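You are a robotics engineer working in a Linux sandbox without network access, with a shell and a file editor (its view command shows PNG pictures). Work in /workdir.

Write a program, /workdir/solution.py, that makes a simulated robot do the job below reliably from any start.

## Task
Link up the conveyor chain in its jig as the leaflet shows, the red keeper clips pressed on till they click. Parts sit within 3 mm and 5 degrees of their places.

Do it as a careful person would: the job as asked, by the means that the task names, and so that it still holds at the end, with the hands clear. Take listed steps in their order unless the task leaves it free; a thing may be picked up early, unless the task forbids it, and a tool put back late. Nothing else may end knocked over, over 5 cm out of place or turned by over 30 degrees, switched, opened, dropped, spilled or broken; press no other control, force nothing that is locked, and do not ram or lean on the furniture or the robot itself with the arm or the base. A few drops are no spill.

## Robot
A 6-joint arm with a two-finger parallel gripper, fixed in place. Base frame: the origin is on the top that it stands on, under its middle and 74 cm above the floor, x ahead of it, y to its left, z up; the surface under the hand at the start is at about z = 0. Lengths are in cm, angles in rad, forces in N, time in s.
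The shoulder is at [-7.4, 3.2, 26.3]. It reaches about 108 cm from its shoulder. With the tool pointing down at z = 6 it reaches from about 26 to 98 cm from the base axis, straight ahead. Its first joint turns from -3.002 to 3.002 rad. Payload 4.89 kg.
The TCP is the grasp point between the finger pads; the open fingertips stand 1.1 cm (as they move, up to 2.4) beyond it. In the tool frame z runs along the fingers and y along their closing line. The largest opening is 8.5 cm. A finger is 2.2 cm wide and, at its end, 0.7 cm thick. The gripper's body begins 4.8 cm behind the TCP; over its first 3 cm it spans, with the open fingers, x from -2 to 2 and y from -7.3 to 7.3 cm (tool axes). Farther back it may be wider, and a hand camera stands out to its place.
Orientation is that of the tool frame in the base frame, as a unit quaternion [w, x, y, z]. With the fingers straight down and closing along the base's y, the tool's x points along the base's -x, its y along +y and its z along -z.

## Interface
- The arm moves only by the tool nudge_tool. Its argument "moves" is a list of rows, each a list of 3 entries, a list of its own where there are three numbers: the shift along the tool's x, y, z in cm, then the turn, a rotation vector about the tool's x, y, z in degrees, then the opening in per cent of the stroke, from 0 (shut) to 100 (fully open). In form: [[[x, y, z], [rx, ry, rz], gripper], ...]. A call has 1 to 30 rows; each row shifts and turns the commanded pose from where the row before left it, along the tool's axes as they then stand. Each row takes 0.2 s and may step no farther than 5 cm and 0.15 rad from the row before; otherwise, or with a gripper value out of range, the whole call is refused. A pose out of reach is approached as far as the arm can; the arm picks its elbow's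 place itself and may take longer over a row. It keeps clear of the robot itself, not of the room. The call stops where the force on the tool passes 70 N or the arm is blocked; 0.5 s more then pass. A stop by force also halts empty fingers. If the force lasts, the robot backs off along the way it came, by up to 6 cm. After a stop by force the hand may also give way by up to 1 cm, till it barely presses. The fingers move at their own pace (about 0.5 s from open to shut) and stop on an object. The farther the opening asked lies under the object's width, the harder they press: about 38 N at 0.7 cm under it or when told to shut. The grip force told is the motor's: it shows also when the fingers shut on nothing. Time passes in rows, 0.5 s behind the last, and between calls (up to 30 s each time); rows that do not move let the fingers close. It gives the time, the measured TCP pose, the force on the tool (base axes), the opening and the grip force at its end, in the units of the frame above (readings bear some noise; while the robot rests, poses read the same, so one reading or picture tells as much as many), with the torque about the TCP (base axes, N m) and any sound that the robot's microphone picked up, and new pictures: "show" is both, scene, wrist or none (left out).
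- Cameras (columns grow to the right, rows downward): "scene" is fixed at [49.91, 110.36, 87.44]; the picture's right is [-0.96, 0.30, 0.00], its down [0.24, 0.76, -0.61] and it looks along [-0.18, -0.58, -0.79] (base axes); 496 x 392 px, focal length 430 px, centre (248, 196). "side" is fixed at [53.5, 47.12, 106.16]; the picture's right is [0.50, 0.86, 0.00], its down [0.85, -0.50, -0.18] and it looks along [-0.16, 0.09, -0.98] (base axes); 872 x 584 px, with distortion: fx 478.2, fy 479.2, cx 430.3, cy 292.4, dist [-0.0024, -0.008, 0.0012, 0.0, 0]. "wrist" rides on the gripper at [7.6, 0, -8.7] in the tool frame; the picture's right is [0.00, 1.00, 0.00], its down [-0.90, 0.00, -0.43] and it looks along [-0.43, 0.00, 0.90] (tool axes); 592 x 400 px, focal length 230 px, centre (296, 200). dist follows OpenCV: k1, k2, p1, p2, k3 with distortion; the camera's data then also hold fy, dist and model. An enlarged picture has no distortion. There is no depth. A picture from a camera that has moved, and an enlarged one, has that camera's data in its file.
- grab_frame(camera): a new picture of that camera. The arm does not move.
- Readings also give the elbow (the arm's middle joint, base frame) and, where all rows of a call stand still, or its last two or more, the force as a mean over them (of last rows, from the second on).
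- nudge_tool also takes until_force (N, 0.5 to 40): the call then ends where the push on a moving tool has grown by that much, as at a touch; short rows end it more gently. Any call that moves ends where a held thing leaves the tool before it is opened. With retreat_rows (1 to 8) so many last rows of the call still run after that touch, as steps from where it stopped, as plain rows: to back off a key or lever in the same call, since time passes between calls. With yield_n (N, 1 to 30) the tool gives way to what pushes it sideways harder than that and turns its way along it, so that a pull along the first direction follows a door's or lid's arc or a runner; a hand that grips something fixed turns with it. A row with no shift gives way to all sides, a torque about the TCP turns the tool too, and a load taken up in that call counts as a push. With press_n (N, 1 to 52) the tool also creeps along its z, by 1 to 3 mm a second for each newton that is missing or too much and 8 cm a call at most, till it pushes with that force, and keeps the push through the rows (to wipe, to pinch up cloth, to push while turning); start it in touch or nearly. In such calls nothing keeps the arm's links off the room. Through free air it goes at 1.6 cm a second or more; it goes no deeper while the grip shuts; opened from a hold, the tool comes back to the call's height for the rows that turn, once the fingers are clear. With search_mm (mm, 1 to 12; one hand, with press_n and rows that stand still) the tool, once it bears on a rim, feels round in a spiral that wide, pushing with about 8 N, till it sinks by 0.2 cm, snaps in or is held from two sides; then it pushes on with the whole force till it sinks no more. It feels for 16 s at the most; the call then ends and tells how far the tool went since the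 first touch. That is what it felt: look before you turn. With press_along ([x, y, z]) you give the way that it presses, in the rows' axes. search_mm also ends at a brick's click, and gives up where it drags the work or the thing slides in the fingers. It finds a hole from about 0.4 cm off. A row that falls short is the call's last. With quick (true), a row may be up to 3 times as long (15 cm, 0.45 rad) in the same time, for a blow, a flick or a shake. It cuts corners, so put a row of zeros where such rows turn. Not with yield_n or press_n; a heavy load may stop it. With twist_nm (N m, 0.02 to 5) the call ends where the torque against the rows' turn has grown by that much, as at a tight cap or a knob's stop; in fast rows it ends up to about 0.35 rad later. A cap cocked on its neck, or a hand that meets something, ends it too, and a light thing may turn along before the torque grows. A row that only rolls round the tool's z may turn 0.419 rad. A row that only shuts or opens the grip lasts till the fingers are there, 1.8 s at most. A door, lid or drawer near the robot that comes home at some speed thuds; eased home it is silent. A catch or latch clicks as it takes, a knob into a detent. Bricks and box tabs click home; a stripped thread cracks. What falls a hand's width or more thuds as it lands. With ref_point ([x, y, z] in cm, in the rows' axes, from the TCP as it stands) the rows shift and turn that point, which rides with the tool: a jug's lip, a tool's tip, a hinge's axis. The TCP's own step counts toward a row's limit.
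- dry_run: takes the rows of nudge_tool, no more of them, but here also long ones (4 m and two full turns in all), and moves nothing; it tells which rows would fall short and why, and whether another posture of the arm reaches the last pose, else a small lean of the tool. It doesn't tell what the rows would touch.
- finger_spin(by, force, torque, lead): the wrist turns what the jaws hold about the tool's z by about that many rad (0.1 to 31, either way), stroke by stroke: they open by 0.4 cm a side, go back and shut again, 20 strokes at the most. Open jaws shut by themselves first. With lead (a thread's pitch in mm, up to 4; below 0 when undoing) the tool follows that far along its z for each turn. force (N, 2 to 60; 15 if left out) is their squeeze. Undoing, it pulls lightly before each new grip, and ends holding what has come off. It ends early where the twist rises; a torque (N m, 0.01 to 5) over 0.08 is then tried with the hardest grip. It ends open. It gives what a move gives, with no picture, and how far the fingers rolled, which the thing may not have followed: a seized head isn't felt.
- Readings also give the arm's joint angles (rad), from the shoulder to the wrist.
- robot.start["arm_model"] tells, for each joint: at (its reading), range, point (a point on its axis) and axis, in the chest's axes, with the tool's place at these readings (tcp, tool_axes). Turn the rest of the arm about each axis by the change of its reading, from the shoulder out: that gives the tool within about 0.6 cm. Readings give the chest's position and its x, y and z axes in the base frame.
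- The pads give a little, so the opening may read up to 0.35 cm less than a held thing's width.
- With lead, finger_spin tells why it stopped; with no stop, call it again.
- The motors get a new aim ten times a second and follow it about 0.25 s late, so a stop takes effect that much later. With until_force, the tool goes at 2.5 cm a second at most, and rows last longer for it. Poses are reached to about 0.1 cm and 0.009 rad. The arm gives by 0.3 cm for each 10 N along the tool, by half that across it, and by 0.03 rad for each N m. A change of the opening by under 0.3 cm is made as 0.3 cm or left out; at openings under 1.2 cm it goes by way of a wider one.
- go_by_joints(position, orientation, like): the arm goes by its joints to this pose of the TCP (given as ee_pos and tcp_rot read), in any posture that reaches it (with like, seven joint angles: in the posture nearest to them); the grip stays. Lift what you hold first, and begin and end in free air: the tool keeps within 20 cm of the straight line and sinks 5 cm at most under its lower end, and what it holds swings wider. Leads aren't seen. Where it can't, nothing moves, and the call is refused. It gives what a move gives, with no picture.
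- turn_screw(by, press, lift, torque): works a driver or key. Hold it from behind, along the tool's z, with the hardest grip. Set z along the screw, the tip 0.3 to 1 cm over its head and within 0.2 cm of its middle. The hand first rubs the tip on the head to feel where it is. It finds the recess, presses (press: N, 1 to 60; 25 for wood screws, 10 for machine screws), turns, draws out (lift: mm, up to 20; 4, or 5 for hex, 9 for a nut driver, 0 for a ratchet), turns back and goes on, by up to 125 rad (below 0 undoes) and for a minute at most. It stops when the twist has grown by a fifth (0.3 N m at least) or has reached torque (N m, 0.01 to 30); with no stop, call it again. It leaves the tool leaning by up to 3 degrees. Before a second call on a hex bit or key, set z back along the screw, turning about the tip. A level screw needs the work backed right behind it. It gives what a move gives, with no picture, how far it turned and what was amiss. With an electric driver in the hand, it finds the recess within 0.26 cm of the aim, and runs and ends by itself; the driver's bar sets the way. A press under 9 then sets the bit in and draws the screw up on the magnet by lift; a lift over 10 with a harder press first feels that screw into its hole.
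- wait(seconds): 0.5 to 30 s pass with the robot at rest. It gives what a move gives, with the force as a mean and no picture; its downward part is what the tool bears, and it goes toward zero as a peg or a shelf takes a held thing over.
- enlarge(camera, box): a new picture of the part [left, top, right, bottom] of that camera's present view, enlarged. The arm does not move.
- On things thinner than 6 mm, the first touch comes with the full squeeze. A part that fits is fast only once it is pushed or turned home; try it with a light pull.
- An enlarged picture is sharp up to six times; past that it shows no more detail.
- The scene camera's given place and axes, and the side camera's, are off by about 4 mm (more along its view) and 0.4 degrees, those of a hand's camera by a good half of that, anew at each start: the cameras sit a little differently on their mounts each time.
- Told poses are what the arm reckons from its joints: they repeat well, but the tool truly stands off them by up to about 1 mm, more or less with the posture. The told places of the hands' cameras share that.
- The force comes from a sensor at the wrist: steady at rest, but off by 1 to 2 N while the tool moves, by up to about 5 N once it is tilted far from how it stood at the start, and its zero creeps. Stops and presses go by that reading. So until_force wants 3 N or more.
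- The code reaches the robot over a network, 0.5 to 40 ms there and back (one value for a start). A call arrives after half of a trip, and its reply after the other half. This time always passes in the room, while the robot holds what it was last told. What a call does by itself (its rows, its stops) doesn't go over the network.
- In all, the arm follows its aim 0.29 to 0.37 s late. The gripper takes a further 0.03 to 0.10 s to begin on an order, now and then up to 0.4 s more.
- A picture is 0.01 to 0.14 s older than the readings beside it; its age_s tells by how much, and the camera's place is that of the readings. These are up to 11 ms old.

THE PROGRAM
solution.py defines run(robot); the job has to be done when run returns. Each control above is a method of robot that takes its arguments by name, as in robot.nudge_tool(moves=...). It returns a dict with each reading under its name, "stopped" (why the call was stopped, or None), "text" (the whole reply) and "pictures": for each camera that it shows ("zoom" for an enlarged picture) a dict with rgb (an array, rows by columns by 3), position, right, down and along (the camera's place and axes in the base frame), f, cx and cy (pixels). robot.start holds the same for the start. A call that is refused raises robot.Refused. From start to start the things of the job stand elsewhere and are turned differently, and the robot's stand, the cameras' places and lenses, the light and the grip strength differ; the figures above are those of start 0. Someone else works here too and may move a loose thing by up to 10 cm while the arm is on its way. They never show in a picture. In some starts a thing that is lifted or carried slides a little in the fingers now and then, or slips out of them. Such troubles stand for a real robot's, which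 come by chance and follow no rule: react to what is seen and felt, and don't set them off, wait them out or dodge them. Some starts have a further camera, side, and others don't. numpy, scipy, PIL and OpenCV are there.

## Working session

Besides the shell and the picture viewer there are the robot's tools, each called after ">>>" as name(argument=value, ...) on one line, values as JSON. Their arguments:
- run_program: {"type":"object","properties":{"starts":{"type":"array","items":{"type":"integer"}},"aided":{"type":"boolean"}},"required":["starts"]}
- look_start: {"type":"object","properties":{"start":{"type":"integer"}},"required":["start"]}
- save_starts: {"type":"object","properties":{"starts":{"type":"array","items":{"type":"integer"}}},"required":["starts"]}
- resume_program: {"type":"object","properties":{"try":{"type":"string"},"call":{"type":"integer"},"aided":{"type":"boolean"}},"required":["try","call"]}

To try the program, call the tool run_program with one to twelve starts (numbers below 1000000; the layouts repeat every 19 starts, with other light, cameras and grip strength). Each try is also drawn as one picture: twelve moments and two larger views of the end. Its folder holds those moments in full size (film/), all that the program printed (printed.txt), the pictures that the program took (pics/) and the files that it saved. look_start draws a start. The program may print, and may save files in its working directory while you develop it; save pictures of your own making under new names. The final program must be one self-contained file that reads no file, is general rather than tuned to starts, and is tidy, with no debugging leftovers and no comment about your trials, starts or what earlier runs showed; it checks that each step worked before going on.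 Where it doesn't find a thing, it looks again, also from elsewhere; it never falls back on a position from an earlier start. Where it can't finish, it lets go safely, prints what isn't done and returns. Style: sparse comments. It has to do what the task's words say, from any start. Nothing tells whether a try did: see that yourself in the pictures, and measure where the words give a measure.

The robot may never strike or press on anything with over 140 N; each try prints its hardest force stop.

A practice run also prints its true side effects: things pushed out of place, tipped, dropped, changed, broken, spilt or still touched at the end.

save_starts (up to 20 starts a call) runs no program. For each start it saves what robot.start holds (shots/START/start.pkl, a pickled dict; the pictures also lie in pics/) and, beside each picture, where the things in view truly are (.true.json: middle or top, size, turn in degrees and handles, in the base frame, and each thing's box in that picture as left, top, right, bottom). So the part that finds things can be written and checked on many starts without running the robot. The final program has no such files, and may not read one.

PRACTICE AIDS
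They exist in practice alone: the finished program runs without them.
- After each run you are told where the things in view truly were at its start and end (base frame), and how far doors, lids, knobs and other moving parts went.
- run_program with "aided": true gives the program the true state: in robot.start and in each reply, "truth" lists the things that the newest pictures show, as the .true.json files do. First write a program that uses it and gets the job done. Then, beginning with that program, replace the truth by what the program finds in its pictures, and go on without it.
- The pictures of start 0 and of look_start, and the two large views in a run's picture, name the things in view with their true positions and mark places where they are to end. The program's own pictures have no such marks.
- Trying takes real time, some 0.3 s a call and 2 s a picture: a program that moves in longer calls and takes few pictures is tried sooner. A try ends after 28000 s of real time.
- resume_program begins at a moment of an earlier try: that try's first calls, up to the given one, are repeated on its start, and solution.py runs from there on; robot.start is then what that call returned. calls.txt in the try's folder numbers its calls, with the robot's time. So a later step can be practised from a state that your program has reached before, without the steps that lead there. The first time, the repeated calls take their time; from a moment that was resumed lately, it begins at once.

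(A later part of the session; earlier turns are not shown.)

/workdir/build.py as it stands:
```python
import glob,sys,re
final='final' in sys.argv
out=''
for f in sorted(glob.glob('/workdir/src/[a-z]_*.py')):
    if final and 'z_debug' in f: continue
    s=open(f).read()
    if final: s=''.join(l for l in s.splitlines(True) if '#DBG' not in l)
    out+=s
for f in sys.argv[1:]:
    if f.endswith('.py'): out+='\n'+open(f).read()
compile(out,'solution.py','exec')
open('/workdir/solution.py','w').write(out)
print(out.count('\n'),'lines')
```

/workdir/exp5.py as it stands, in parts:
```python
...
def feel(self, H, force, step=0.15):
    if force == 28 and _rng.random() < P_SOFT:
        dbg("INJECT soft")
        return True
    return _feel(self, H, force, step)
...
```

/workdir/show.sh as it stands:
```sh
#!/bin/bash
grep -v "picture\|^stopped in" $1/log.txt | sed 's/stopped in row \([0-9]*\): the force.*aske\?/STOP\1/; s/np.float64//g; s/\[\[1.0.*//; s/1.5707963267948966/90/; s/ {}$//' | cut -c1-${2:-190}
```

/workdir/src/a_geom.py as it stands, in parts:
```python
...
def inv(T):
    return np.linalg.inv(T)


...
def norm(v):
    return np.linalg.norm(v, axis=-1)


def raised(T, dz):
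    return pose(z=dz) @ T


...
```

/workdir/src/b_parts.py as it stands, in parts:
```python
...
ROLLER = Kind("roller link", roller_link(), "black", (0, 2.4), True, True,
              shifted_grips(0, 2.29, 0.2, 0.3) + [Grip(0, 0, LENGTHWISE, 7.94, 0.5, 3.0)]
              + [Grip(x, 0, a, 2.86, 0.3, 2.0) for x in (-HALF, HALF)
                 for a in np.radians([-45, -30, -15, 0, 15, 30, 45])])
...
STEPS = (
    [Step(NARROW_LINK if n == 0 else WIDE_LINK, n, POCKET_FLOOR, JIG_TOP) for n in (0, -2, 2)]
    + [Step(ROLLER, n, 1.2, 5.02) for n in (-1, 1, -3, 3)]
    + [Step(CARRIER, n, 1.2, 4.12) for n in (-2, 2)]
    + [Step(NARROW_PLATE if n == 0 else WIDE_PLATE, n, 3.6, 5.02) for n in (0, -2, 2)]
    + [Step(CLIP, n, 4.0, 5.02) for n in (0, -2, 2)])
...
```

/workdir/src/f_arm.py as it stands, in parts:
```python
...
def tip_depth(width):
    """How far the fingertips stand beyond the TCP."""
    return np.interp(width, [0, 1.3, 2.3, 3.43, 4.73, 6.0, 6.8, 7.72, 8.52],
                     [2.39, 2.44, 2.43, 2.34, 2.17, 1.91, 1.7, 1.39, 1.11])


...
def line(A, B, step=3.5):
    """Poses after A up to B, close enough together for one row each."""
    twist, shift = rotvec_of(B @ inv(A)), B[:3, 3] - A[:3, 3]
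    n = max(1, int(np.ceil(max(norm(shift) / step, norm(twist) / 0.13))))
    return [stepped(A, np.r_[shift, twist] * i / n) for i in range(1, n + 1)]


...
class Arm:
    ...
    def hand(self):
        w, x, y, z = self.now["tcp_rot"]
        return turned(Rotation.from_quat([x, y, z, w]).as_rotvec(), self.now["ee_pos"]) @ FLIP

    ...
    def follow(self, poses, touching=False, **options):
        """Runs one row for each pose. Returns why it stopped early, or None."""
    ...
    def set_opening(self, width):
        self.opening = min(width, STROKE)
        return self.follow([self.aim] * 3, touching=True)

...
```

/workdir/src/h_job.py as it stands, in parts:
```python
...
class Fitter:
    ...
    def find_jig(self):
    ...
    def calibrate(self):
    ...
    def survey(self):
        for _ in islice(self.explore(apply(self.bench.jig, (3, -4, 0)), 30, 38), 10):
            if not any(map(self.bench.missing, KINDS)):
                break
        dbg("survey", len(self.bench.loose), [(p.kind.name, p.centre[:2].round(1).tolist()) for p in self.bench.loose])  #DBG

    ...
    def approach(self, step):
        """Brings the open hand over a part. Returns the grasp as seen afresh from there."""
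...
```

>>> run_program(starts=[100,101,102,103,104,105,106,107,108,109,110,111])

```text
start 100: the program ran to its end; ended at 917 s after 483 calls; force stops 0; side effects: none; picture: runs/026_start100/film.png
truly, at the start (base frame, cm): wide pin link middle [35.6, 50.5, 2.1], turned 169.0 degrees; wide side plate middle [7.9, 44.2, 1.4], turned 92.0 degrees; narrow pin link middle [32.5, 33.5, 2.1], turned 64.0 degrees; narrow side plate middle [10.0, 55.0, 1.4], turned 90.0 degrees; wide pin link middle [10.4, 22.3, 2.1], turned 170.0 degrees; wide side plate middle [8.8, 65.5, 1.4], turned 90.0 degrees; black roller link middle [8.5, 89.0, 1.2], turned 16.0 degrees; black roller link middle [26.2, 81.9, 1.2], turned -117.0 degrees; black roller link middle [2.9, 61.8, 1.2], turned -86.0 degrees; black roller link middle [28.8, 90.7, 1.2], turned -155.0 degrees; yellow vee carrier middle [10.0, 32.1, 1.2], turned 40.0 degrees; yellow vee carrier middle [3.9, 76.3, 1.2], turned 114.0 degrees; red keeper clip middle [32.8, 40.7, 0.5], turned -169.0 degrees; red keeper clip middle [47.2, 75.1, 0.5], turned 118.0 degrees; red keeper clip middle [33.6, 68.9, 0.5], turned 34.0 degrees
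truly, at the end (base frame, cm): wide pin link middle [21.1, 44.9, 2.9], turned 90.0 degrees; wide side plate middle [21.2, 44.9, 3.8], turned 90.0 degrees; narrow pin link middle [22.4, 55.1, 2.9], turned 90.0 degrees; narrow side plate middle [22.4, 55.1, 3.8], turned 90.0 degrees; wide pin link middle [21.1, 65.2, 2.9], turned 90.0 degrees; wide side plate middle [21.1, 65.2, 3.8], turned 90.0 degrees; black roller link middle [22.3, 70.3, 2.4], turned -90.0 degrees; black roller link middle [22.3, 60.1, 2.4], turned -90.0 degrees; black roller link middle [22.4, 50.0, 2.4], turned -90.0 degrees; black roller link middle [22.3, 39.8, 2.4], turned 89.0 degrees; yellow vee carrier middle [18.7, 44.9, 2.4], turned 90.0 degrees; yellow vee carrier middle [18.6, 65.2, 2.4], turned 90.0 degrees; red keeper clip middle [22.4, 44.9, 4.5], turned -90.0 degrees; red keeper clip middle [22.3, 65.2, 4.5], turned 90.0 degrees; red keeper clip middle [22.4, 55.1, 4.5], turned 90.0 degrees; leaflet middle [-10.9, 55.5, 13.3], turned 92.0 degrees
narrow pin link: stopped in row 20: the held thing left the tool
roller link: stopped in row 6: the held thing left the tool
roller link: stopped in row 5: the held thing left the tool
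vee carrier: the grip missed
The chain is linked up and its three clips are on.

start 101: the program ran to its end; ended at 658 s after 378 calls; force stops 0; side effects: none; picture: runs/026_start101/film.png
truly, at the start (base frame, cm): wide pin link middle [32.3, -30.9, 2.1], turned -92.0 degrees; wide side plate middle [44.5, 1.0, 1.4], turned 0.0 degrees; narrow pin link middle [38.1, -23.5, 2.1], turned -96.0 degrees; narrow side plate middle [53.5, 1.6, 1.4], turned 2.0 degrees; wide pin link middle [28.3, -7.8, 2.1], turned -119.0 degrees; wide side plate middle [65.5, 1.0, 1.4], turned 0.0 degrees; black roller link middle [80.0, -31.6, 1.2], turned -115.0 degrees; black roller link middle [77.4, -21.3, 1.2], turned -11.0 degrees; black roller link middle [88.4, -16.3, 1.2], turned 4.0 degrees; black roller link middle [86.3, -1.4, 1.2], turned -63.0 degrees; yellow vee carrier middle [32.4, 4.0, 1.2], turned -156.0 degrees; yellow vee carrier middle [85.2, 10.5, 1.2], turned 36.0 degrees; red keeper clip middle [65.3, -34.1, 0.5], turned 83.0 degrees; red keeper clip middle [74.5, 0.5, 0.5], turned 121.0 degrees; red keeper clip middle [47.3, -25.8, 0.5], turned 162.0 degrees; leaflet middle [51.4, 21.1, 13.3], turned 0.0 degrees
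truly, at the end (base frame, cm): wide pin link middle [44.8, -11.3, 2.9], turned 0.0 degrees; wide side plate middle [44.8, -11.3, 3.8], turned 0.0 degrees; narrow pin link middle [55.0, -12.5, 2.9], turned 180.0 degrees; narrow side plate middle [55.0, -12.5, 3.8], turned 0.0 degrees; wide pin link middle [65.2, -11.3, 2.9], turned 0.0 degrees; wide side plate middle [65.2, -11.3, 3.8], turned 0.0 degrees; black roller link middle [49.9, -12.5, 2.4], turned -180.0 degrees; black roller link middle [60.1, -12.5, 2.4], turned 0.0 degrees; black roller link middle [39.7, -12.5, 2.4], turned 0.0 degrees; black roller link middle [70.2, -12.5, 2.4], turned -179.0 degrees; yellow vee carrier middle [65.2, -8.8, 2.4], turned 1.0 degrees; yellow vee carrier middle [44.8, -8.8, 2.4], turned 0.0 degrees; red keeper clip middle [44.8, -12.5, 4.5], turned 180.0 degrees; red keeper clip middle [65.2, -12.5, 4.5], turned -180.0 degrees; red keeper clip middle [55.0, -12.5, 4.5], turned 180.0 degrees; leaflet middle [51.4, 21.1, 13.3], turned 0.0 degrees
The chain is linked up and its three clips are on.

start 102: the program ran to its end; ended at 1064 s after 546 calls; force stops 0; side effects: none; picture: runs/026_start102/film.png
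truly, at the start (base frame, cm): wide pin link middle [42.7, 36.5, 2.1], turned 21.0 degrees; wide side plate middle [8.9, 44.6, 1.4], turned 85.0 degrees; narrow pin link middle [26.2, 27.4, 2.1], turned 102.0 degrees; narrow side plate middle [10.5, 54.7, 1.4], turned 90.0 degrees; wide pin link middle [9.4, 32.5, 2.1], turned 157.0 degrees; wide side plate middle [8.5, 65.5, 1.4], turned 81.0 degrees; black roller link middle [42.1, 84.2, 1.2], turned -96.0 degrees; black roller link middle [14.6, 81.0, 1.2], turned 42.0 degrees; black roller link middle [10.8, 93.2, 1.2], turned -8.0 degrees; black roller link middle [25.0, 90.3, 1.2], turned -65.0 degrees; yellow vee carrier middle [-5.0, 27.7, 1.2], turned -62.0 degrees; yellow vee carrier middle [34.1, 61.5, 1.2], turned -113.0 degrees; red keeper clip middle [31.3, 39.9, 0.5], turned 39.0 degrees; red keeper clip middle [31.9, 49.1, 0.5], turned 23.0 degrees; red keeper clip middle [49.0, 63.3, 0.5], turned -147.0 degrees
truly, at the end (base frame, cm): wide pin link middle [21.3, 65.2, 2.9], turned 90.0 degrees; wide side plate middle [21.3, 44.9, 3.8], turned 90.0 degrees; narrow pin link middle [22.5, 55.0, 2.9], turned -90.0 degrees; narrow side plate middle [22.5, 55.0, 3.8], turned 90.0 degrees; wide pin link middle [21.3, 44.9, 2.9], turned 90.0 degrees; wide side plate middle [21.4, 65.1, 3.8], turned 90.0 degrees; black roller link middle [22.5, 39.8, 2.4], turned -90.0 degrees; black roller link middle [22.5, 49.9, 2.4], turned 90.0 degrees; black roller link middle [22.5, 70.2, 2.4], turned -90.0 degrees; black roller link middle [22.5, 60.1, 2.4], turned -90.0 degrees; yellow vee carrier middle [18.9, 65.1, 2.4], turned 90.0 degrees; yellow vee carrier middle [18.9, 44.9, 2.4], turned 90.0 degrees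; red keeper clip middle [22.6, 44.9, 4.5], turned 90.0 degrees; red keeper clip middle [22.5, 55.0, 4.5], turned -90.0 degrees; red keeper clip middle [22.6, 65.2, 4.5], turned -90.0 degrees; leaflet middle [-9.9, 55.0, 13.3], turned 90.0 degrees
roller link: stopped in row 6: the held thing left the tool
roller link: stopped in row 21: the held thing left the tool
vee carrier: stopped in row 17: the held thing left the tool
wide side plate: stopped in row 4: the held thing left the tool
keeper clip: the grip missed
The chain is linked up and its three clips are on.

start 103: the program ran to its end; ended at 641 s after 359 calls; force stops 0; side effects: none; picture: runs/026_start103/film.png
truly, at the start (base frame, cm): wide pin link middle [42.0, 7.4, 2.1], turned 120.0 degrees; wide side plate middle [60.5, -2.5, 1.4], turned -45.0 degrees; narrow pin link middle [35.5, -0.9, 2.1], turned 12.0 degrees; narrow side plate middle [67.1, -8.5, 1.4], turned -43.0 degrees; wide pin link middle [50.3, 18.0, 2.1], turned 126.0 degrees; wide side plate middle [75.3, -17.3, 1.4], turned -45.0 degrees; black roller link middle [76.6, -55.2, 1.2], turned -131.0 degrees; black roller link middle [44.8, -37.0, 1.2], turned -143.0 degrees; black roller link middle [63.0, -49.9, 1.2], turned -127.0 degrees; black roller link middle [89.9, -35.0, 1.2], turned 10.0 degrees; yellow vee carrier middle [53.8, 5.7, 1.2], turned -43.0 degrees; yellow vee carrier middle [76.3, -43.2, 1.2], turned -40.0 degrees; red keeper clip middle [52.1, -30.1, 0.5], turned 128.0 degrees; red keeper clip middle [43.7, -22.1, 0.5], turned -47.0 degrees; red keeper clip middle [60.0, -43.7, 0.5], turned -98.0 degrees; leaflet middle [80.7, 2.8, 13.3], turned -47.0 degrees
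truly, at the end (base frame, cm): wide pin link middle [52.0, -11.4, 2.9], turned -45.0 degrees; wide side plate middle [52.0, -11.5, 3.8], turned -45.0 degrees; narrow pin link middle [58.3, -19.5, 2.9], turned 135.0 degrees; narrow side plate middle [58.3, -19.4, 3.8], turned 135.0 degrees; wide pin link middle [66.4, -25.7, 2.9], turned -44.0 degrees; wide side plate middle [66.3, -25.7, 3.8], turned -44.0 degrees; black roller link middle [69.1, -30.2, 2.4], turned -45.0 degrees; black roller link middle [54.7, -15.9, 2.4], turned 136.0 degrees; black roller link middle [61.9, -23.1, 2.4], turned -45.0 degrees; black roller link middle [47.5, -8.7, 2.4], turned -46.0 degrees; yellow vee carrier middle [53.7, -9.7, 2.4], turned -45.0 degrees; yellow vee carrier middle [68.0, -23.9, 2.4], turned -44.0 degrees; red keeper clip middle [58.3, -19.5, 4.5], turned 135.0 degrees; red keeper clip middle [51.1, -12.3, 4.5], turned -45.0 degrees; red keeper clip middle [65.5, -26.6, 4.5], turned -44.0 degrees; leaflet middle [80.7, 2.8, 13.3], turned -47.0 degrees
vee carrier: the grip missed
The chain is linked up and its three clips are on.

start 104: the program ran to its end; ended at 689 s after 401 calls; force stops 0; side effects: none; picture: runs/026_start104/film.png
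truly, at the start (base frame, cm): wide pin link middle [52.6, 3.2, 2.1], turned -61.0 degrees; wide side plate middle [60.5, -2.5, 1.4], turned -45.0 degrees; narrow pin link middle [40.6, -28.3, 2.1], turned -118.0 degrees; narrow side plate middle [66.4, -9.2, 1.4], turned -45.0 degrees; wide pin link middle [40.1, 4.1, 2.1], turned -119.0 degrees; wide side plate middle [73.9, -16.6, 1.4], turned -43.0 degrees; black roller link middle [48.7, -34.0, 1.2], turned -169.0 degrees; black roller link middle [68.3, -41.7, 1.2], turned 145.0 degrees; black roller link middle [81.8, -52.2, 1.2], turned -100.0 degrees; black roller link middle [86.4, -39.7, 1.2], turned -112.0 degrees; yellow vee carrier middle [48.8, 16.7, 1.2], turned -78.0 degrees; yellow vee carrier middle [93.1, -29.0, 1.2], turned -68.0 degrees; red keeper clip middle [47.8, -22.1, 0.5], turned 37.0 degrees; red keeper clip middle [31.6, -10.3, 0.5], turned -171.0 degrees; red keeper clip middle [82.2, -33.6, 0.5], turned -130.0 degrees
truly, at the end (base frame, cm): wide pin link middle [52.0, -11.4, 2.9], turned -45.0 degrees; wide side plate middle [52.0, -11.5, 3.8], turned -45.0 degrees; narrow pin link middle [58.4, -19.5, 2.9], turned 135.0 degrees; narrow side plate middle [58.3, -19.5, 3.8], turned 135.0 degrees; wide pin link middle [66.4, -25.8, 2.9], turned -45.0 degrees; wide side plate middle [66.4, -25.7, 3.8], turned -45.0 degrees; black roller link middle [54.7, -15.9, 2.4], turned -45.0 degrees; black roller link middle [61.9, -23.1, 2.4], turned 135.0 degrees; black roller link middle [69.1, -30.2, 2.4], turned -45.0 degrees; black roller link middle [47.6, -8.7, 2.4], turned -45.0 degrees; yellow vee carrier middle [53.7, -9.7, 2.4], turned -45.0 degrees; yellow vee carrier middle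 [68.1, -24.0, 2.4], turned -45.0 degrees; red keeper clip middle [58.4, -19.5, 4.5], turned 135.0 degrees; red keeper clip middle [65.5, -26.6, 4.5], turned 135.0 degrees; red keeper clip middle [51.2, -12.3, 4.5], turned -45.0 degrees; leaflet middle [78.0, 1.9, 13.3], turned -45.0 degrees
The chain is linked up and its three clips are on.

start 105: the program ran to its end; ended at 707 s after 400 calls; force stops 0; side effects: none; picture: runs/026_start105/film.png
truly, at the start (base frame, cm): wide pin link middle [2.3, 38.2, 2.1], turned -78.0 degrees; wide side plate middle [2.1, 61.3, 1.4], turned 40.0 degrees; narrow pin link middle [14.7, 39.0, 2.1], turned 92.0 degrees; narrow side plate middle [10.3, 68.0, 1.4], turned 54.0 degrees; wide pin link middle [-7.2, 43.7, 2.1], turned 72.0 degrees; wide side plate middle [17.6, 75.5, 1.4], turned 40.0 degrees; black roller link middle [47.8, 61.9, 1.2], turned 91.0 degrees; black roller link middle [53.4, 73.8, 1.2], turned 83.0 degrees; black roller link middle [40.2, 70.9, 1.2], turned -116.0 degrees; black roller link middle [35.2, 81.5, 1.2], turned -101.0 degrees; yellow vee carrier middle [-10.1, 52.8, 1.2], turned 62.0 degrees; yellow vee carrier middle [29.9, 91.1, 1.2], turned -59.0 degrees; red keeper clip middle [23.2, 51.7, 0.5], turned -20.0 degrees; red keeper clip middle [29.9, 47.5, 0.5], turned 76.0 degrees; red keeper clip middle [6.0, 70.9, 0.5], turned 48.0 degrees; leaflet middle [-4.2, 80.7, 13.3], turned 46.0 degrees
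truly, at the end (base frame, cm): wide pin link middle [11.4, 52.0, 2.9], turned 45.0 degrees; wide side plate middle [11.4, 52.0, 3.8], turned 45.0 degrees; narrow pin link middle [19.4, 58.4, 2.9], turned -135.0 degrees; narrow side plate middle [19.4, 58.4, 3.8], turned 45.0 degrees; wide pin link middle [25.8, 66.4, 2.9], turned 45.0 degrees; wide side plate middle [25.7, 66.4, 3.8], turned 45.0 degrees; black roller link middle [15.8, 54.8, 2.4], turned -134.0 degrees; black roller link middle [30.2, 69.1, 2.4], turned 45.0 degrees; black roller link middle [23.0, 62.0, 2.4], turned -136.0 degrees; black roller link middle [8.6, 47.6, 2.4], turned -135.0 degrees; yellow vee carrier middle [9.7, 53.8, 2.4], turned 45.0 degrees; yellow vee carrier middle [24.0, 68.1, 2.4], turned 45.0 degrees; red keeper clip middle [19.4, 58.4, 4.5], turned 45.0 degrees; red keeper clip middle [12.3, 51.2, 4.5], turned 45.0 degrees; red keeper clip middle [26.6, 65.5, 4.5], turned -135.0 degrees; leaflet middle [-4.2, 80.7, 13.3], turned 46.0 degrees
keeper clip: stopped in row 13: the held thing left the tool
The chain is linked up and its three clips are on.

start 106: the program ran to its end; ended at 589 s after 369 calls; force stops 3, the hardest at 70 N; side effects: none; picture: runs/026_start106/film.png
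truly, at the start (base frame, cm): wide pin link middle [76.8, -12.6, 2.1], turned -75.0 degrees; wide side plate middle [65.5, -41.0, 1.4], turned -180.0 degrees; narrow pin link middle [87.7, -18.9, 2.1], turned 89.0 degrees; narrow side plate middle [55.1, -39.1, 1.4], turned -178.0 degrees; wide pin link middle [87.2, -28.1, 2.1], turned -177.0 degrees; wide side plate middle [44.4, -41.6, 1.4], turned 175.0 degrees; black roller link middle [19.1, -45.5, 1.2], turned -9.0 degrees; black roller link middle [49.7, -17.2, 1.2], turned 98.0 degrees; black roller link middle [35.7, 3.2, 1.2], turned -92.0 degrees; black roller link middle [29.9, -39.3, 1.2], turned -76.0 degrees; yellow vee carrier middle [85.6, -35.9, 1.2], turned 96.0 degrees; yellow vee carrier middle [24.0, -52.1, 1.2], turned 122.0 degrees; red keeper clip middle [78.1, -23.6, 0.5], turned 162.0 degrees; red keeper clip middle [56.7, -17.6, 0.5], turned -91.0 degrees; red keeper clip middle [67.7, -20.9, 0.5], turned -179.0 degrees; leaflet middle [54.3, -56.9, 13.3], turned -177.0 degrees
truly, at the end (base frame, cm): wide pin link middle [44.8, -28.7, 2.9], turned -180.0 degrees; wide side plate middle [65.2, -28.7, 3.8], turned -180.0 degrees; narrow pin link middle [55.0, -27.5, 2.9], turned -180.0 degrees; narrow side plate middle [55.1, -27.5, 3.8], turned -180.0 degrees; wide pin link middle [65.2, -28.7, 2.9], turned -180.0 degrees; wide side plate middle [44.9, -28.7, 3.8], turned -180.0 degrees; black roller link middle [39.8, -27.5, 2.4], turned 0.0 degrees; black roller link middle [60.1, -27.5, 2.4], turned -180.0 degrees; black roller link middle [70.3, -27.5, 2.4], turned -180.0 degrees; black roller link middle [49.9, -27.5, 2.4], turned -1.0 degrees; yellow vee carrier middle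 [65.2, -31.2, 2.4], turned -180.0 degrees; yellow vee carrier middle [44.8, -31.2, 2.4], turned 180.0 degrees; red keeper clip middle [65.2, -27.5, 4.5], turned -180.0 degrees; red keeper clip middle [44.8, -27.5, 4.5], turned -180.0 degrees; red keeper clip middle [55.0, -27.5, 4.5], turned -180.0 degrees; leaflet middle [54.3, -56.9, 13.3], turned -177.0 degrees
roller link: stopped in row 2: the force on the tool passed its limit at 70 N (the readings are from after the stop)
roller link: stopped in row 1: the force on the tool passed its limit at 70 N (the readings are from after the stop)
The chain is linked up and its three clips are on.

start 107: the program ran to its end; ended at 600 s after 368 calls; force stops 0; side effects: none; picture: runs/026_start107/film.png
truly, at the start (base frame, cm): wide pin link middle [38.9, -23.4, 2.1], turned -160.0 degrees; wide side plate middle [44.5, 1.0, 1.4], turned 0.0 degrees; narrow pin link middle [33.6, -36.2, 2.1], turned 176.0 degrees; narrow side plate middle [54.8, 0.1, 1.4], turned 2.0 degrees; wide pin link middle [27.3, -0.6, 2.1], turned 68.0 degrees; wide side plate middle [65.5, 1.0, 1.4], turned 0.0 degrees; black roller link middle [82.7, -7.9, 1.2], turned -30.0 degrees; black roller link middle [59.6, -28.7, 1.2], turned -67.0 degrees; black roller link middle [89.0, -28.6, 1.2], turned -105.0 degrees; black roller link middle [69.0, -42.1, 1.2], turned -135.0 degrees; yellow vee carrier middle [35.0, 4.5, 1.2], turned 0.0 degrees; yellow vee carrier middle [79.7, -28.1, 1.2], turned -93.0 degrees; red keeper clip middle [58.6, -19.3, 0.5], turned 65.0 degrees; red keeper clip middle [48.2, -23.2, 0.5], turned 55.0 degrees; red keeper clip middle [68.6, -29.1, 0.5], turned -28.0 degrees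; leaflet middle [51.2, 18.6, 13.3], turned -1.0 degrees
truly, at the end (base frame, cm): wide pin link middle [44.9, -11.3, 2.9], turned 0.0 degrees; wide side plate middle [44.9, -11.3, 3.8], turned 0.0 degrees; narrow pin link middle [55.0, -12.5, 2.9], turned 0.0 degrees; narrow side plate middle [55.0, -12.5, 3.8], turned 0.0 degrees; wide pin link middle [65.2, -11.3, 2.9], turned 0.0 degrees; wide side plate middle [65.2, -11.3, 3.8], turned 0.0 degrees; black roller link middle [60.1, -12.5, 2.4], turned 0.0 degrees; black roller link middle [49.9, -12.5, 2.4], turned 0.0 degrees; black roller link middle [70.3, -12.5, 2.4], turned -179.0 degrees; black roller link middle [39.8, -12.5, 2.4], turned 179.0 degrees; yellow vee carrier middle [65.2, -8.8, 2.4], turned 0.0 degrees; yellow vee carrier middle [44.9, -8.8, 2.4], turned 0.0 degrees; red keeper clip middle [55.0, -12.5, 4.5], turned 0.0 degrees; red keeper clip middle [44.9, -12.6, 4.5], turned 0.0 degrees; red keeper clip middle [65.2, -12.5, 4.5], turned 0.0 degrees; leaflet middle [51.2, 18.6, 13.3], turned -1.0 degrees
The chain is linked up and its three clips are on.

start 108: the program ran to its end; ended at 685 s after 384 calls; force stops 0; side effects: none; picture: runs/026_start108/film.png
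truly, at the start (base frame, cm): wide pin link middle [45.7, -44.6, 2.1], turned 22.0 degrees; wide side plate middle [44.2, -3.7, 1.4], turned -2.0 degrees; narrow pin link middle [35.2, 10.4, 2.1], turned -30.0 degrees; narrow side plate middle [55.1, -4.3, 1.4], turned 4.0 degrees; wide pin link middle [34.2, -5.0, 2.1], turned -130.0 degrees; wide side plate middle [65.5, -4.0, 1.4], turned 0.0 degrees; black roller link middle [80.9, -34.0, 1.2], turned -123.0 degrees; black roller link middle [72.6, 1.6, 1.2], turned 2.0 degrees; black roller link middle [84.5, -17.6, 1.2], turned 131.0 degrees; black roller link middle [78.2, -8.3, 1.2], turned 0.0 degrees; yellow vee carrier middle [23.2, -4.7, 1.2], turned 102.0 degrees; yellow vee carrier middle [89.0, -4.0, 1.2], turned 94.0 degrees; red keeper clip middle [66.3, -24.3, 0.5], turned 8.0 degrees; red keeper clip middle [43.7, -28.4, 0.5], turned -164.0 degrees; red keeper clip middle [59.6, -39.0, 0.5], turned 110.0 degrees; leaflet middle [64.8, 15.6, 13.3], turned 1.0 degrees
truly, at the end (base frame, cm): wide pin link middle [44.9, -16.3, 2.9], turned 0.0 degrees; wide side plate middle [44.8, -16.3, 3.8], turned 0.0 degrees; narrow pin link middle [55.0, -17.5, 2.9], turned 180.0 degrees; narrow side plate middle [55.0, -17.6, 3.8], turned 0.0 degrees; wide pin link middle [65.2, -16.3, 2.9], turned 0.0 degrees; wide side plate middle [65.2, -16.3, 3.8], turned 0.0 degrees; black roller link middle [49.9, -17.5, 2.4], turned -180.0 degrees; black roller link middle [39.8, -17.5, 2.4], turned 0.0 degrees; black roller link middle [70.2, -17.5, 2.4], turned -180.0 degrees; black roller link middle [60.1, -17.5, 2.4], turned 0.0 degrees; yellow vee carrier middle [65.2, -13.8, 2.4], turned 0.0 degrees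; yellow vee carrier middle [44.9, -13.9, 2.4], turned 0.0 degrees; red keeper clip middle [55.0, -17.5, 4.5], turned 0.0 degrees; red keeper clip middle [44.8, -17.5, 4.5], turned 180.0 degrees; red keeper clip middle [65.2, -17.5, 4.5], turned 180.0 degrees; leaflet middle [64.8, 15.6, 13.3], turned 1.0 degrees
The chain is linked up and its three clips are on.

start 109: the program ran to its end; ended at 634 s after 364 calls; force stops 0; side effects: none; picture: runs/026_start109/film.png
truly, at the start (base frame, cm): wide pin link middle [35.6, -1.0, 2.1], turned -23.0 degrees; wide side plate middle [60.8, -1.8, 1.4], turned -53.0 degrees; narrow pin link middle [43.9, -32.5, 2.1], turned -112.0 degrees; narrow side plate middle [67.0, -10.7, 1.4], turned -45.0 degrees; wide pin link middle [42.4, 8.2, 2.1], turned -18.0 degrees; wide side plate middle [75.3, -17.3, 1.4], turned -45.0 degrees; black roller link middle [48.5, -49.7, 1.2], turned 95.0 degrees; black roller link middle [85.3, -35.7, 1.2], turned 124.0 degrees; black roller link middle [66.0, -46.7, 1.2], turned -99.0 degrees; black roller link middle [96.7, -35.7, 1.2], turned 117.0 degrees; yellow vee carrier middle [53.1, 9.3, 1.2], turned -46.0 degrees; yellow vee carrier middle [93.7, -25.3, 1.2], turned -175.0 degrees; red keeper clip middle [35.6, -24.9, 0.5], turned 134.0 degrees; red keeper clip middle [55.6, -43.1, 0.5], turned 166.0 degrees; red keeper clip middle [61.5, -35.4, 0.5], turned 78.0 degrees
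truly, at the end (base frame, cm): wide pin link middle [66.4, -25.8, 2.9], turned -45.0 degrees; wide side plate middle [52.0, -11.4, 3.8], turned -45.0 degrees; narrow pin link middle [58.3, -19.5, 2.9], turned 135.0 degrees; narrow side plate middle [58.3, -19.5, 3.8], turned -45.0 degrees; wide pin link middle [52.0, -11.4, 2.9], turned -45.0 degrees; wide side plate middle [66.4, -25.8, 3.8], turned -45.0 degrees; black roller link middle [47.5, -8.7, 2.4], turned 135.0 degrees; black roller link middle [61.9, -23.0, 2.4], turned 136.0 degrees; black roller link middle [54.7, -15.9, 2.4], turned 135.0 degrees; black roller link middle [69.1, -30.2, 2.4], turned 135.0 degrees; yellow vee carrier middle [53.7, -9.7, 2.4], turned -45.0 degrees; yellow vee carrier middle [68.2, -24.0, 2.4], turned -45.0 degrees; red keeper clip middle [51.1, -12.3, 4.5], turned 135.0 degrees; red keeper clip middle [65.6, -26.6, 4.5], turned 135.0 degrees; red keeper clip middle [58.3, -19.5, 4.5], turned 135.0 degrees; leaflet middle [80.0, 5.2, 13.3], turned -45.0 degrees
The chain is linked up and its three clips are on.

start 110: the program ran to its end; ended at 609 s after 366 calls; force stops 0; side effects: none; picture: runs/026_start110/film.png
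truly, at the start (base frame, cm): wide pin link middle [38.5, -28.3, 2.1], turned 8.0 degrees; wide side plate middle [44.8, -3.3, 1.4], turned -2.0 degrees; narrow pin link middle [54.6, -29.0, 2.1], turned 150.0 degrees; narrow side plate middle [54.5, -4.8, 1.4], turned 0.0 degrees; wide pin link middle [23.4, -7.0, 2.1], turned 63.0 degrees; wide side plate middle [65.5, -4.0, 1.4], turned 0.0 degrees; black roller link middle [88.5, -31.4, 1.2], turned -74.0 degrees; black roller link middle [66.3, -36.3, 1.2], turned -138.0 degrees; black roller link middle [77.4, -30.7, 1.2], turned 137.0 degrees; black roller link middle [84.1, -16.6, 1.2], turned 64.0 degrees; yellow vee carrier middle [29.2, -18.1, 1.2], turned -13.0 degrees; yellow vee carrier middle [81.3, -8.3, 1.2], turned 8.0 degrees; red keeper clip middle [34.3, -38.0, 0.5], turned 107.0 degrees; red keeper clip middle [67.6, -24.4, 0.5], turned 54.0 degrees; red keeper clip middle [46.0, -28.4, 0.5], turned 90.0 degrees; leaflet middle [58.3, 13.8, 13.3], turned 3.0 degrees
truly, at the end (base frame, cm): wide pin link middle [44.8, -16.3, 2.9], turned 0.0 degrees; wide side plate middle [44.8, -16.3, 3.8], turned 0.0 degrees; narrow pin link middle [55.0, -17.5, 2.9], turned 0.0 degrees; narrow side plate middle [55.0, -17.5, 3.8], turned 0.0 degrees; wide pin link middle [65.2, -16.3, 2.9], turned 0.0 degrees; wide side plate middle [65.1, -16.3, 3.8], turned 0.0 degrees; black roller link middle [70.2, -17.5, 2.4], turned 180.0 degrees; black roller link middle [49.9, -17.5, 2.4], turned 0.0 degrees; black roller link middle [60.1, -17.5, 2.4], turned -180.0 degrees; black roller link middle [39.8, -17.5, 2.4], turned 0.0 degrees; yellow vee carrier middle [44.9, -13.8, 2.4], turned 0.0 degrees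; yellow vee carrier middle [65.1, -13.8, 2.4], turned 0.0 degrees; red keeper clip middle [65.2, -17.5, 4.5], turned -180.0 degrees; red keeper clip middle [55.0, -17.5, 4.5], turned 0.0 degrees; red keeper clip middle [44.8, -17.5, 4.5], turned 180.0 degrees; leaflet middle [58.3, 13.7, 13.3], turned 3.0 degrees
The chain is linked up and its three clips are on.

start 111: the program ran to its end; ended at 621 s after 368 calls; force stops 1, the hardest at 70 N; side effects: none; picture: runs/026_start111/film.png
truly, at the start (base frame, cm): wide pin link middle [82.5, -25.8, 2.1], turned -127.0 degrees; wide side plate middle [65.1, -40.7, 1.4], turned -176.0 degrees; narrow pin link middle [69.7, -16.8, 2.1], turned 142.0 degrees; narrow side plate middle [55.0, -39.8, 1.4], turned 180.0 degrees; wide pin link middle [82.2, -37.4, 2.1], turned -172.0 degrees; wide side plate middle [44.3, -41.7, 1.4], turned 175.0 degrees; black roller link middle [18.0, -41.3, 1.2], turned 93.0 degrees; black roller link middle [44.4, -17.9, 1.2], turned -144.0 degrees; black roller link middle [29.0, -21.9, 1.2], turned 105.0 degrees; black roller link middle [32.3, -40.4, 1.2], turned -158.0 degrees; yellow vee carrier middle [76.0, -52.2, 1.2], turned -76.0 degrees; yellow vee carrier middle [24.4, -32.2, 1.2], turned 40.0 degrees; red keeper clip middle [59.9, -13.7, 0.5], turned -3.0 degrees; red keeper clip middle [28.4, -10.1, 0.5], turned -27.0 degrees; red keeper clip middle [74.4, -8.5, 0.5], turned 36.0 degrees; leaflet middle [48.3, -60.8, 13.3], turned 179.0 degrees
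truly, at the end (base frame, cm): wide pin link middle [44.8, -28.7, 2.9], turned 180.0 degrees; wide side plate middle [65.2, -28.7, 3.8], turned 180.0 degrees; narrow pin link middle [55.0, -27.5, 2.9], turned 0.0 degrees; narrow side plate middle [55.0, -27.5, 3.8], turned 180.0 degrees; wide pin link middle [65.2, -28.7, 2.9], turned 180.0 degrees; wide side plate middle [44.8, -28.7, 3.8], turned 180.0 degrees; black roller link middle [39.7, -27.5, 2.4], turned -179.0 degrees; black roller link middle [60.1, -27.5, 2.4], turned 0.0 degrees; black roller link middle [49.9, -27.5, 2.4], turned 179.0 degrees; black roller link middle [70.3, -27.5, 2.4], turned 180.0 degrees; yellow vee carrier middle [65.2, -31.2, 2.4], turned 180.0 degrees; yellow vee carrier middle [44.8, -31.1, 2.4], turned -180.0 degrees; red keeper clip middle [55.0, -27.5, 4.5], turned 0.0 degrees; red keeper clip middle [44.8, -27.5, 4.5], turned 0.0 degrees; red keeper clip middle [65.2, -27.5, 4.5], turned 0.0 degrees; leaflet middle [48.3, -60.8, 13.3], turned 179.0 degrees
The chain is linked up and its three clips are on.
```

```bash
cd /workdir; for s in 106 111; do echo "## $s"; ./show.sh runs/026_start$s 190 | grep -B4 -A2 "passed its" | sed 's/the force on the tool passed its limit.*/70N/' | grep -v "====="; done
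```

```text
## 106
[ 91| 342] pick roller link  [35.713  3.391  1.187] -91.982 w 2.29 cost 0.0 open 3.89 direct True lean 0.0 askew 0.0 slide [0. 0. 0.]
[ 93| 346]    call 20 {'until_force': 5} t 235.6 hand [35.79  3.38  3.13] F [0.1 0.1 0.5] w 3.84 
[ 94| 348]    call 6 {'until_force': 3.5} t 237.4 hand [35.61  3.39  2.57] F [-0.1  0.6  0.4] w 3.84 
[ 96| 351]    call 3 {} t 239.7 hand [35.7   3.4   2.72] F [ 0.3 -0.5 -0.5] w 2.23 stopped in row 1: 70N
[ 96| 351]   gripped 2.23 39.8 off [0.008 0.013 0.102] [0.3, -0.5, -0.5]
[ 97| 353]    call 6 {} t 240.4 hand [35.77  3.36  2.72] F [ 1.8  0.  -0.5] w 2.23 stopped in row 2: 70N
[ 97| 353] TROUBLE roller link stopped in row 2: 70N
[ 98| 354]    call 6 {} t 241.5 hand [35.76  3.39  2.82] F [1.  0.6 1.4] w 2.23 stopped in row 1: 70N
[ 98| 354] TROUBLE roller link stopped in row 1: 70N
[ 99| 359]   in hand [-0.032  0.047 -0.019] [-0.09  -0.308  0.136] share 0.588
[102| 366]    call 14 {'until_force': 4} t 250.2 hand [49.07 -3.34  2.7 ] F [ 0.   0.5 -2.6] w 2.23 stopped in row 14: the force on the tool changed by as much 
## 111
[ 75| 320] pick roller link  [ 29.009 -21.845   1.145] -75.268 w 2.29 cost 0.001 open 3.89 direct True lean 0.0 askew 0.0 slide [0. 0. 0.]
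[ 77| 323]    call 20 {'until_force': 5} t 212.1 hand [ 29.05 -21.88   3.11] F [ 0.1 -0.1  0.3] w 3.92 
[ 78| 325]    call 6 {'until_force': 3.5} t 214.0 hand [ 28.95 -21.79   2.58] F [ 0.4 -0.5 -0.1] w 3.92 
[ 80| 330]    call 3 {} t 217.2 hand [ 28.96 -21.79   2.59] F [-9.7 21.8 79.3] w 2.27 stopped in row 3: 70N
[ 80| 330]   gripped 2.27 26.9 off [-0.066 -0.033  0.015] [-9.7, 21.8, 79.3]
[ 83| 339]   in hand [0.113 0.074 0.036] [-0.001 -0.041  0.21 ] share 0.519
```

```bash
cd /workdir && for s in 100 102 103; do echo "## $s"; ./show.sh runs/026_start$s 170 | grep -B5 -A4 "grip missed" | grep -v "====="; done
```

```text
## 100
[215| 740] pick vee carrier  [ 3.852 76.303  1.063] 113.743 w 4.8 cost 0.0 open 6.4 direct True lean 0.0 askew 0.0 slide [0. 0. 0.]
[217| 744]    call 21 {'until_force': 5} t 640.0 hand [ 4.05 76.4   3.11] F [0.3 1.  0.8] w 6.44 
[218| 745]    call 6 {'until_force': 3.5} t 641.9 hand [ 4.04 76.41  2.5 ] F [0.  0.4 1. ] w 6.44 
[220| 748]   gripped 3.83 0.0 off [-0.02  -0.022 -0.069] [0.1, 0.3, 1.3]
[221| 749] TROUBLE vee carrier the grip missed hand [ 4.04 76.41  2.5 ] jig [21.273 18.318  2.587]
[226| 780]   search [('vee carrier', (22.6))] [ 9.003 80.523  1.207] jig [25.394 13.362  1.294] tilt 0.039
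[227| 790] pick vee carrier  [ 8.949 80.53   1.063] 114.178 w 4.8 cost 0.0 open 6.4 direct True lean 0.0 askew 0.0 slide [0. 0. 0.]
[229| 793]    call 20 {'until_force': 5} t 688.1 hand [ 9.16 80.59  3.11] F [0.7 0.1 1.1] w 6.44 
## 102
[317|1029] pick keeper clip  [31.929 49.176  0.444] 22.76 w 1.77 cost 0.0 open 3.37 direct True lean 0.0 askew 0.0 slide [0. 0. 0.]
[319|1034]    call 20 {'until_force': 5} t 929.8 hand [31.93 49.19  3.18] F [ 0.   0.1 -0.1] w 3.41 
[320|1035]    call 6 {'until_force': 3.5} t 931.7 hand [31.92 49.18  2.58] F [ 0.1 -0.2 -0.3] w 3.41 
[322|1036]   gripped 0.79 0.2 off [-0.007  0.007 -0.049] [0.0, 0.0, 0.0]
[323|1037] TROUBLE keeper clip the grip missed hand [31.92 49.18  2.58] jig [-5.855 -9.374  2.586]
[327|1054]   search [('keeper clip', (18.4))] [40.297 49.221  0.462] jig [ -5.808 -17.751   0.468] tilt 1.272
[328|1061] pick keeper clip  [40.301 49.237  0.444] 19.515 w 1.77 cost 0.0 open 3.37 direct True lean 0.0 askew 0.0 slide [0. 0. 0.]
[330|1064]    call 20 {'until_force': 5} t 968.4 hand [40.24 49.23  3.15] F [ 0.   0.2 -0.3] w 3.41 
## 103
[111| 430] pick vee carrier  [53.915  5.676  1.124] -42.974 w 4.8 cost 0.0 open 6.4 direct True lean 0.0 askew 0.0 slide [0. 0. 0.]
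[113| 433]    call 20 {'until_force': 5} t 317.1 hand [53.8   5.57  3.18] F [-0.3 -0.3  0.2] w 6.4 
[114| 434]    call 6 {'until_force': 3.5} t 319.0 hand [53.82  5.57  2.67] F [ 0.4 -0.2  0. ] w 6.4 
[116| 435]   gripped 3.81 0.1 off [ 0.052 -0.002  0.03 ] [0.2, -0.2, -0.1]
[117| 436] TROUBLE vee carrier the grip missed hand [53.82  5.57  2.66] jig [-20.877  14.507   2.686]
[121| 468]   search [('vee carrier', (20.0))] [50.695 13.502  1.174] jig [-28.697  17.901   1.2  ] tilt 0.252
[122| 477] pick vee carrier  [50.769 13.531  1.124] -43.451 w 4.8 cost 0.0 open 6.4 direct True lean 0.0 askew 0.0 slide [0. 0. 0.]
[124| 479]    call 20 {'until_force': 5} t 364.4 hand [50.71 13.35  3.35] F [-0.1 -0.1 -0.1] w 6.4 
```

```bash
cd /workdir && cat > exp7.py <<'E'
def _work(self):
    arm = self.arm
    self.find_jig(); arm.set_opening(0); self.calibrate(); self.survey()
    b = self.bench
    part = min((p for p in b.loose if p.kind is ROLLER), key=lambda p: norm(p.centre[:2]))
    b.loose = [p for p in b.loose if p.kind is not ROLLER] + [part]
    b.missing = lambda kind: False
    g = self.approach(STEPS[3])
    H0 = g.part.T @ inv(g.G)
    print("H0", H0[:3, 3], arm.now["joint angles"])
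    def say(tag, st): return f"{tag} z{arm.hand[2,3]:.2f} w{arm.width:.2f} F{np.round(arm.now['wrist_force']).astype(int).tolist()}{' STOP' if st else ''}"
    for h in 0.1, 0.2, 0.3, 0.2, 0.1, 0.3, 0.6, 0.2, 0.1, 0.3:
        arm.opening = 3.9
        H = raised(H0, h - 0.2)
        arm.follow(line(arm.aim, raised(H, 0.6), 1) + [raised(H, 0.6)]); arm.feel(H, 3.5, 0.1)
        out = [say(f"h{h}", 0)]
        out.append(say("touch", arm.set_opening(2.19)))
        out.append(say("squeeze", arm.set_opening(1.29)))
        out.append(say("hold", arm.set_opening(1.29)))
        A = arm.aim
        out.append(say("lift", arm.follow([raised(A, 1.0)] * 2)))
        arm.feel(A, 4, 0.1)
        out.append(say("open", arm.set_opening(3.9)))
        print(" | ".join(out))
    arm.set_opening(0.0) if False else None
    arm.feel(raised(H0, -0.8), 4, 0.05); print("table", arm.hand[2, 3] - tip_depth(arm.width), arm.now["wrist_force"])
    self.bench.done = list(STEPS)
Fitter.work = _work
E
python build.py exp7.py
```

```text
1947 lines
```

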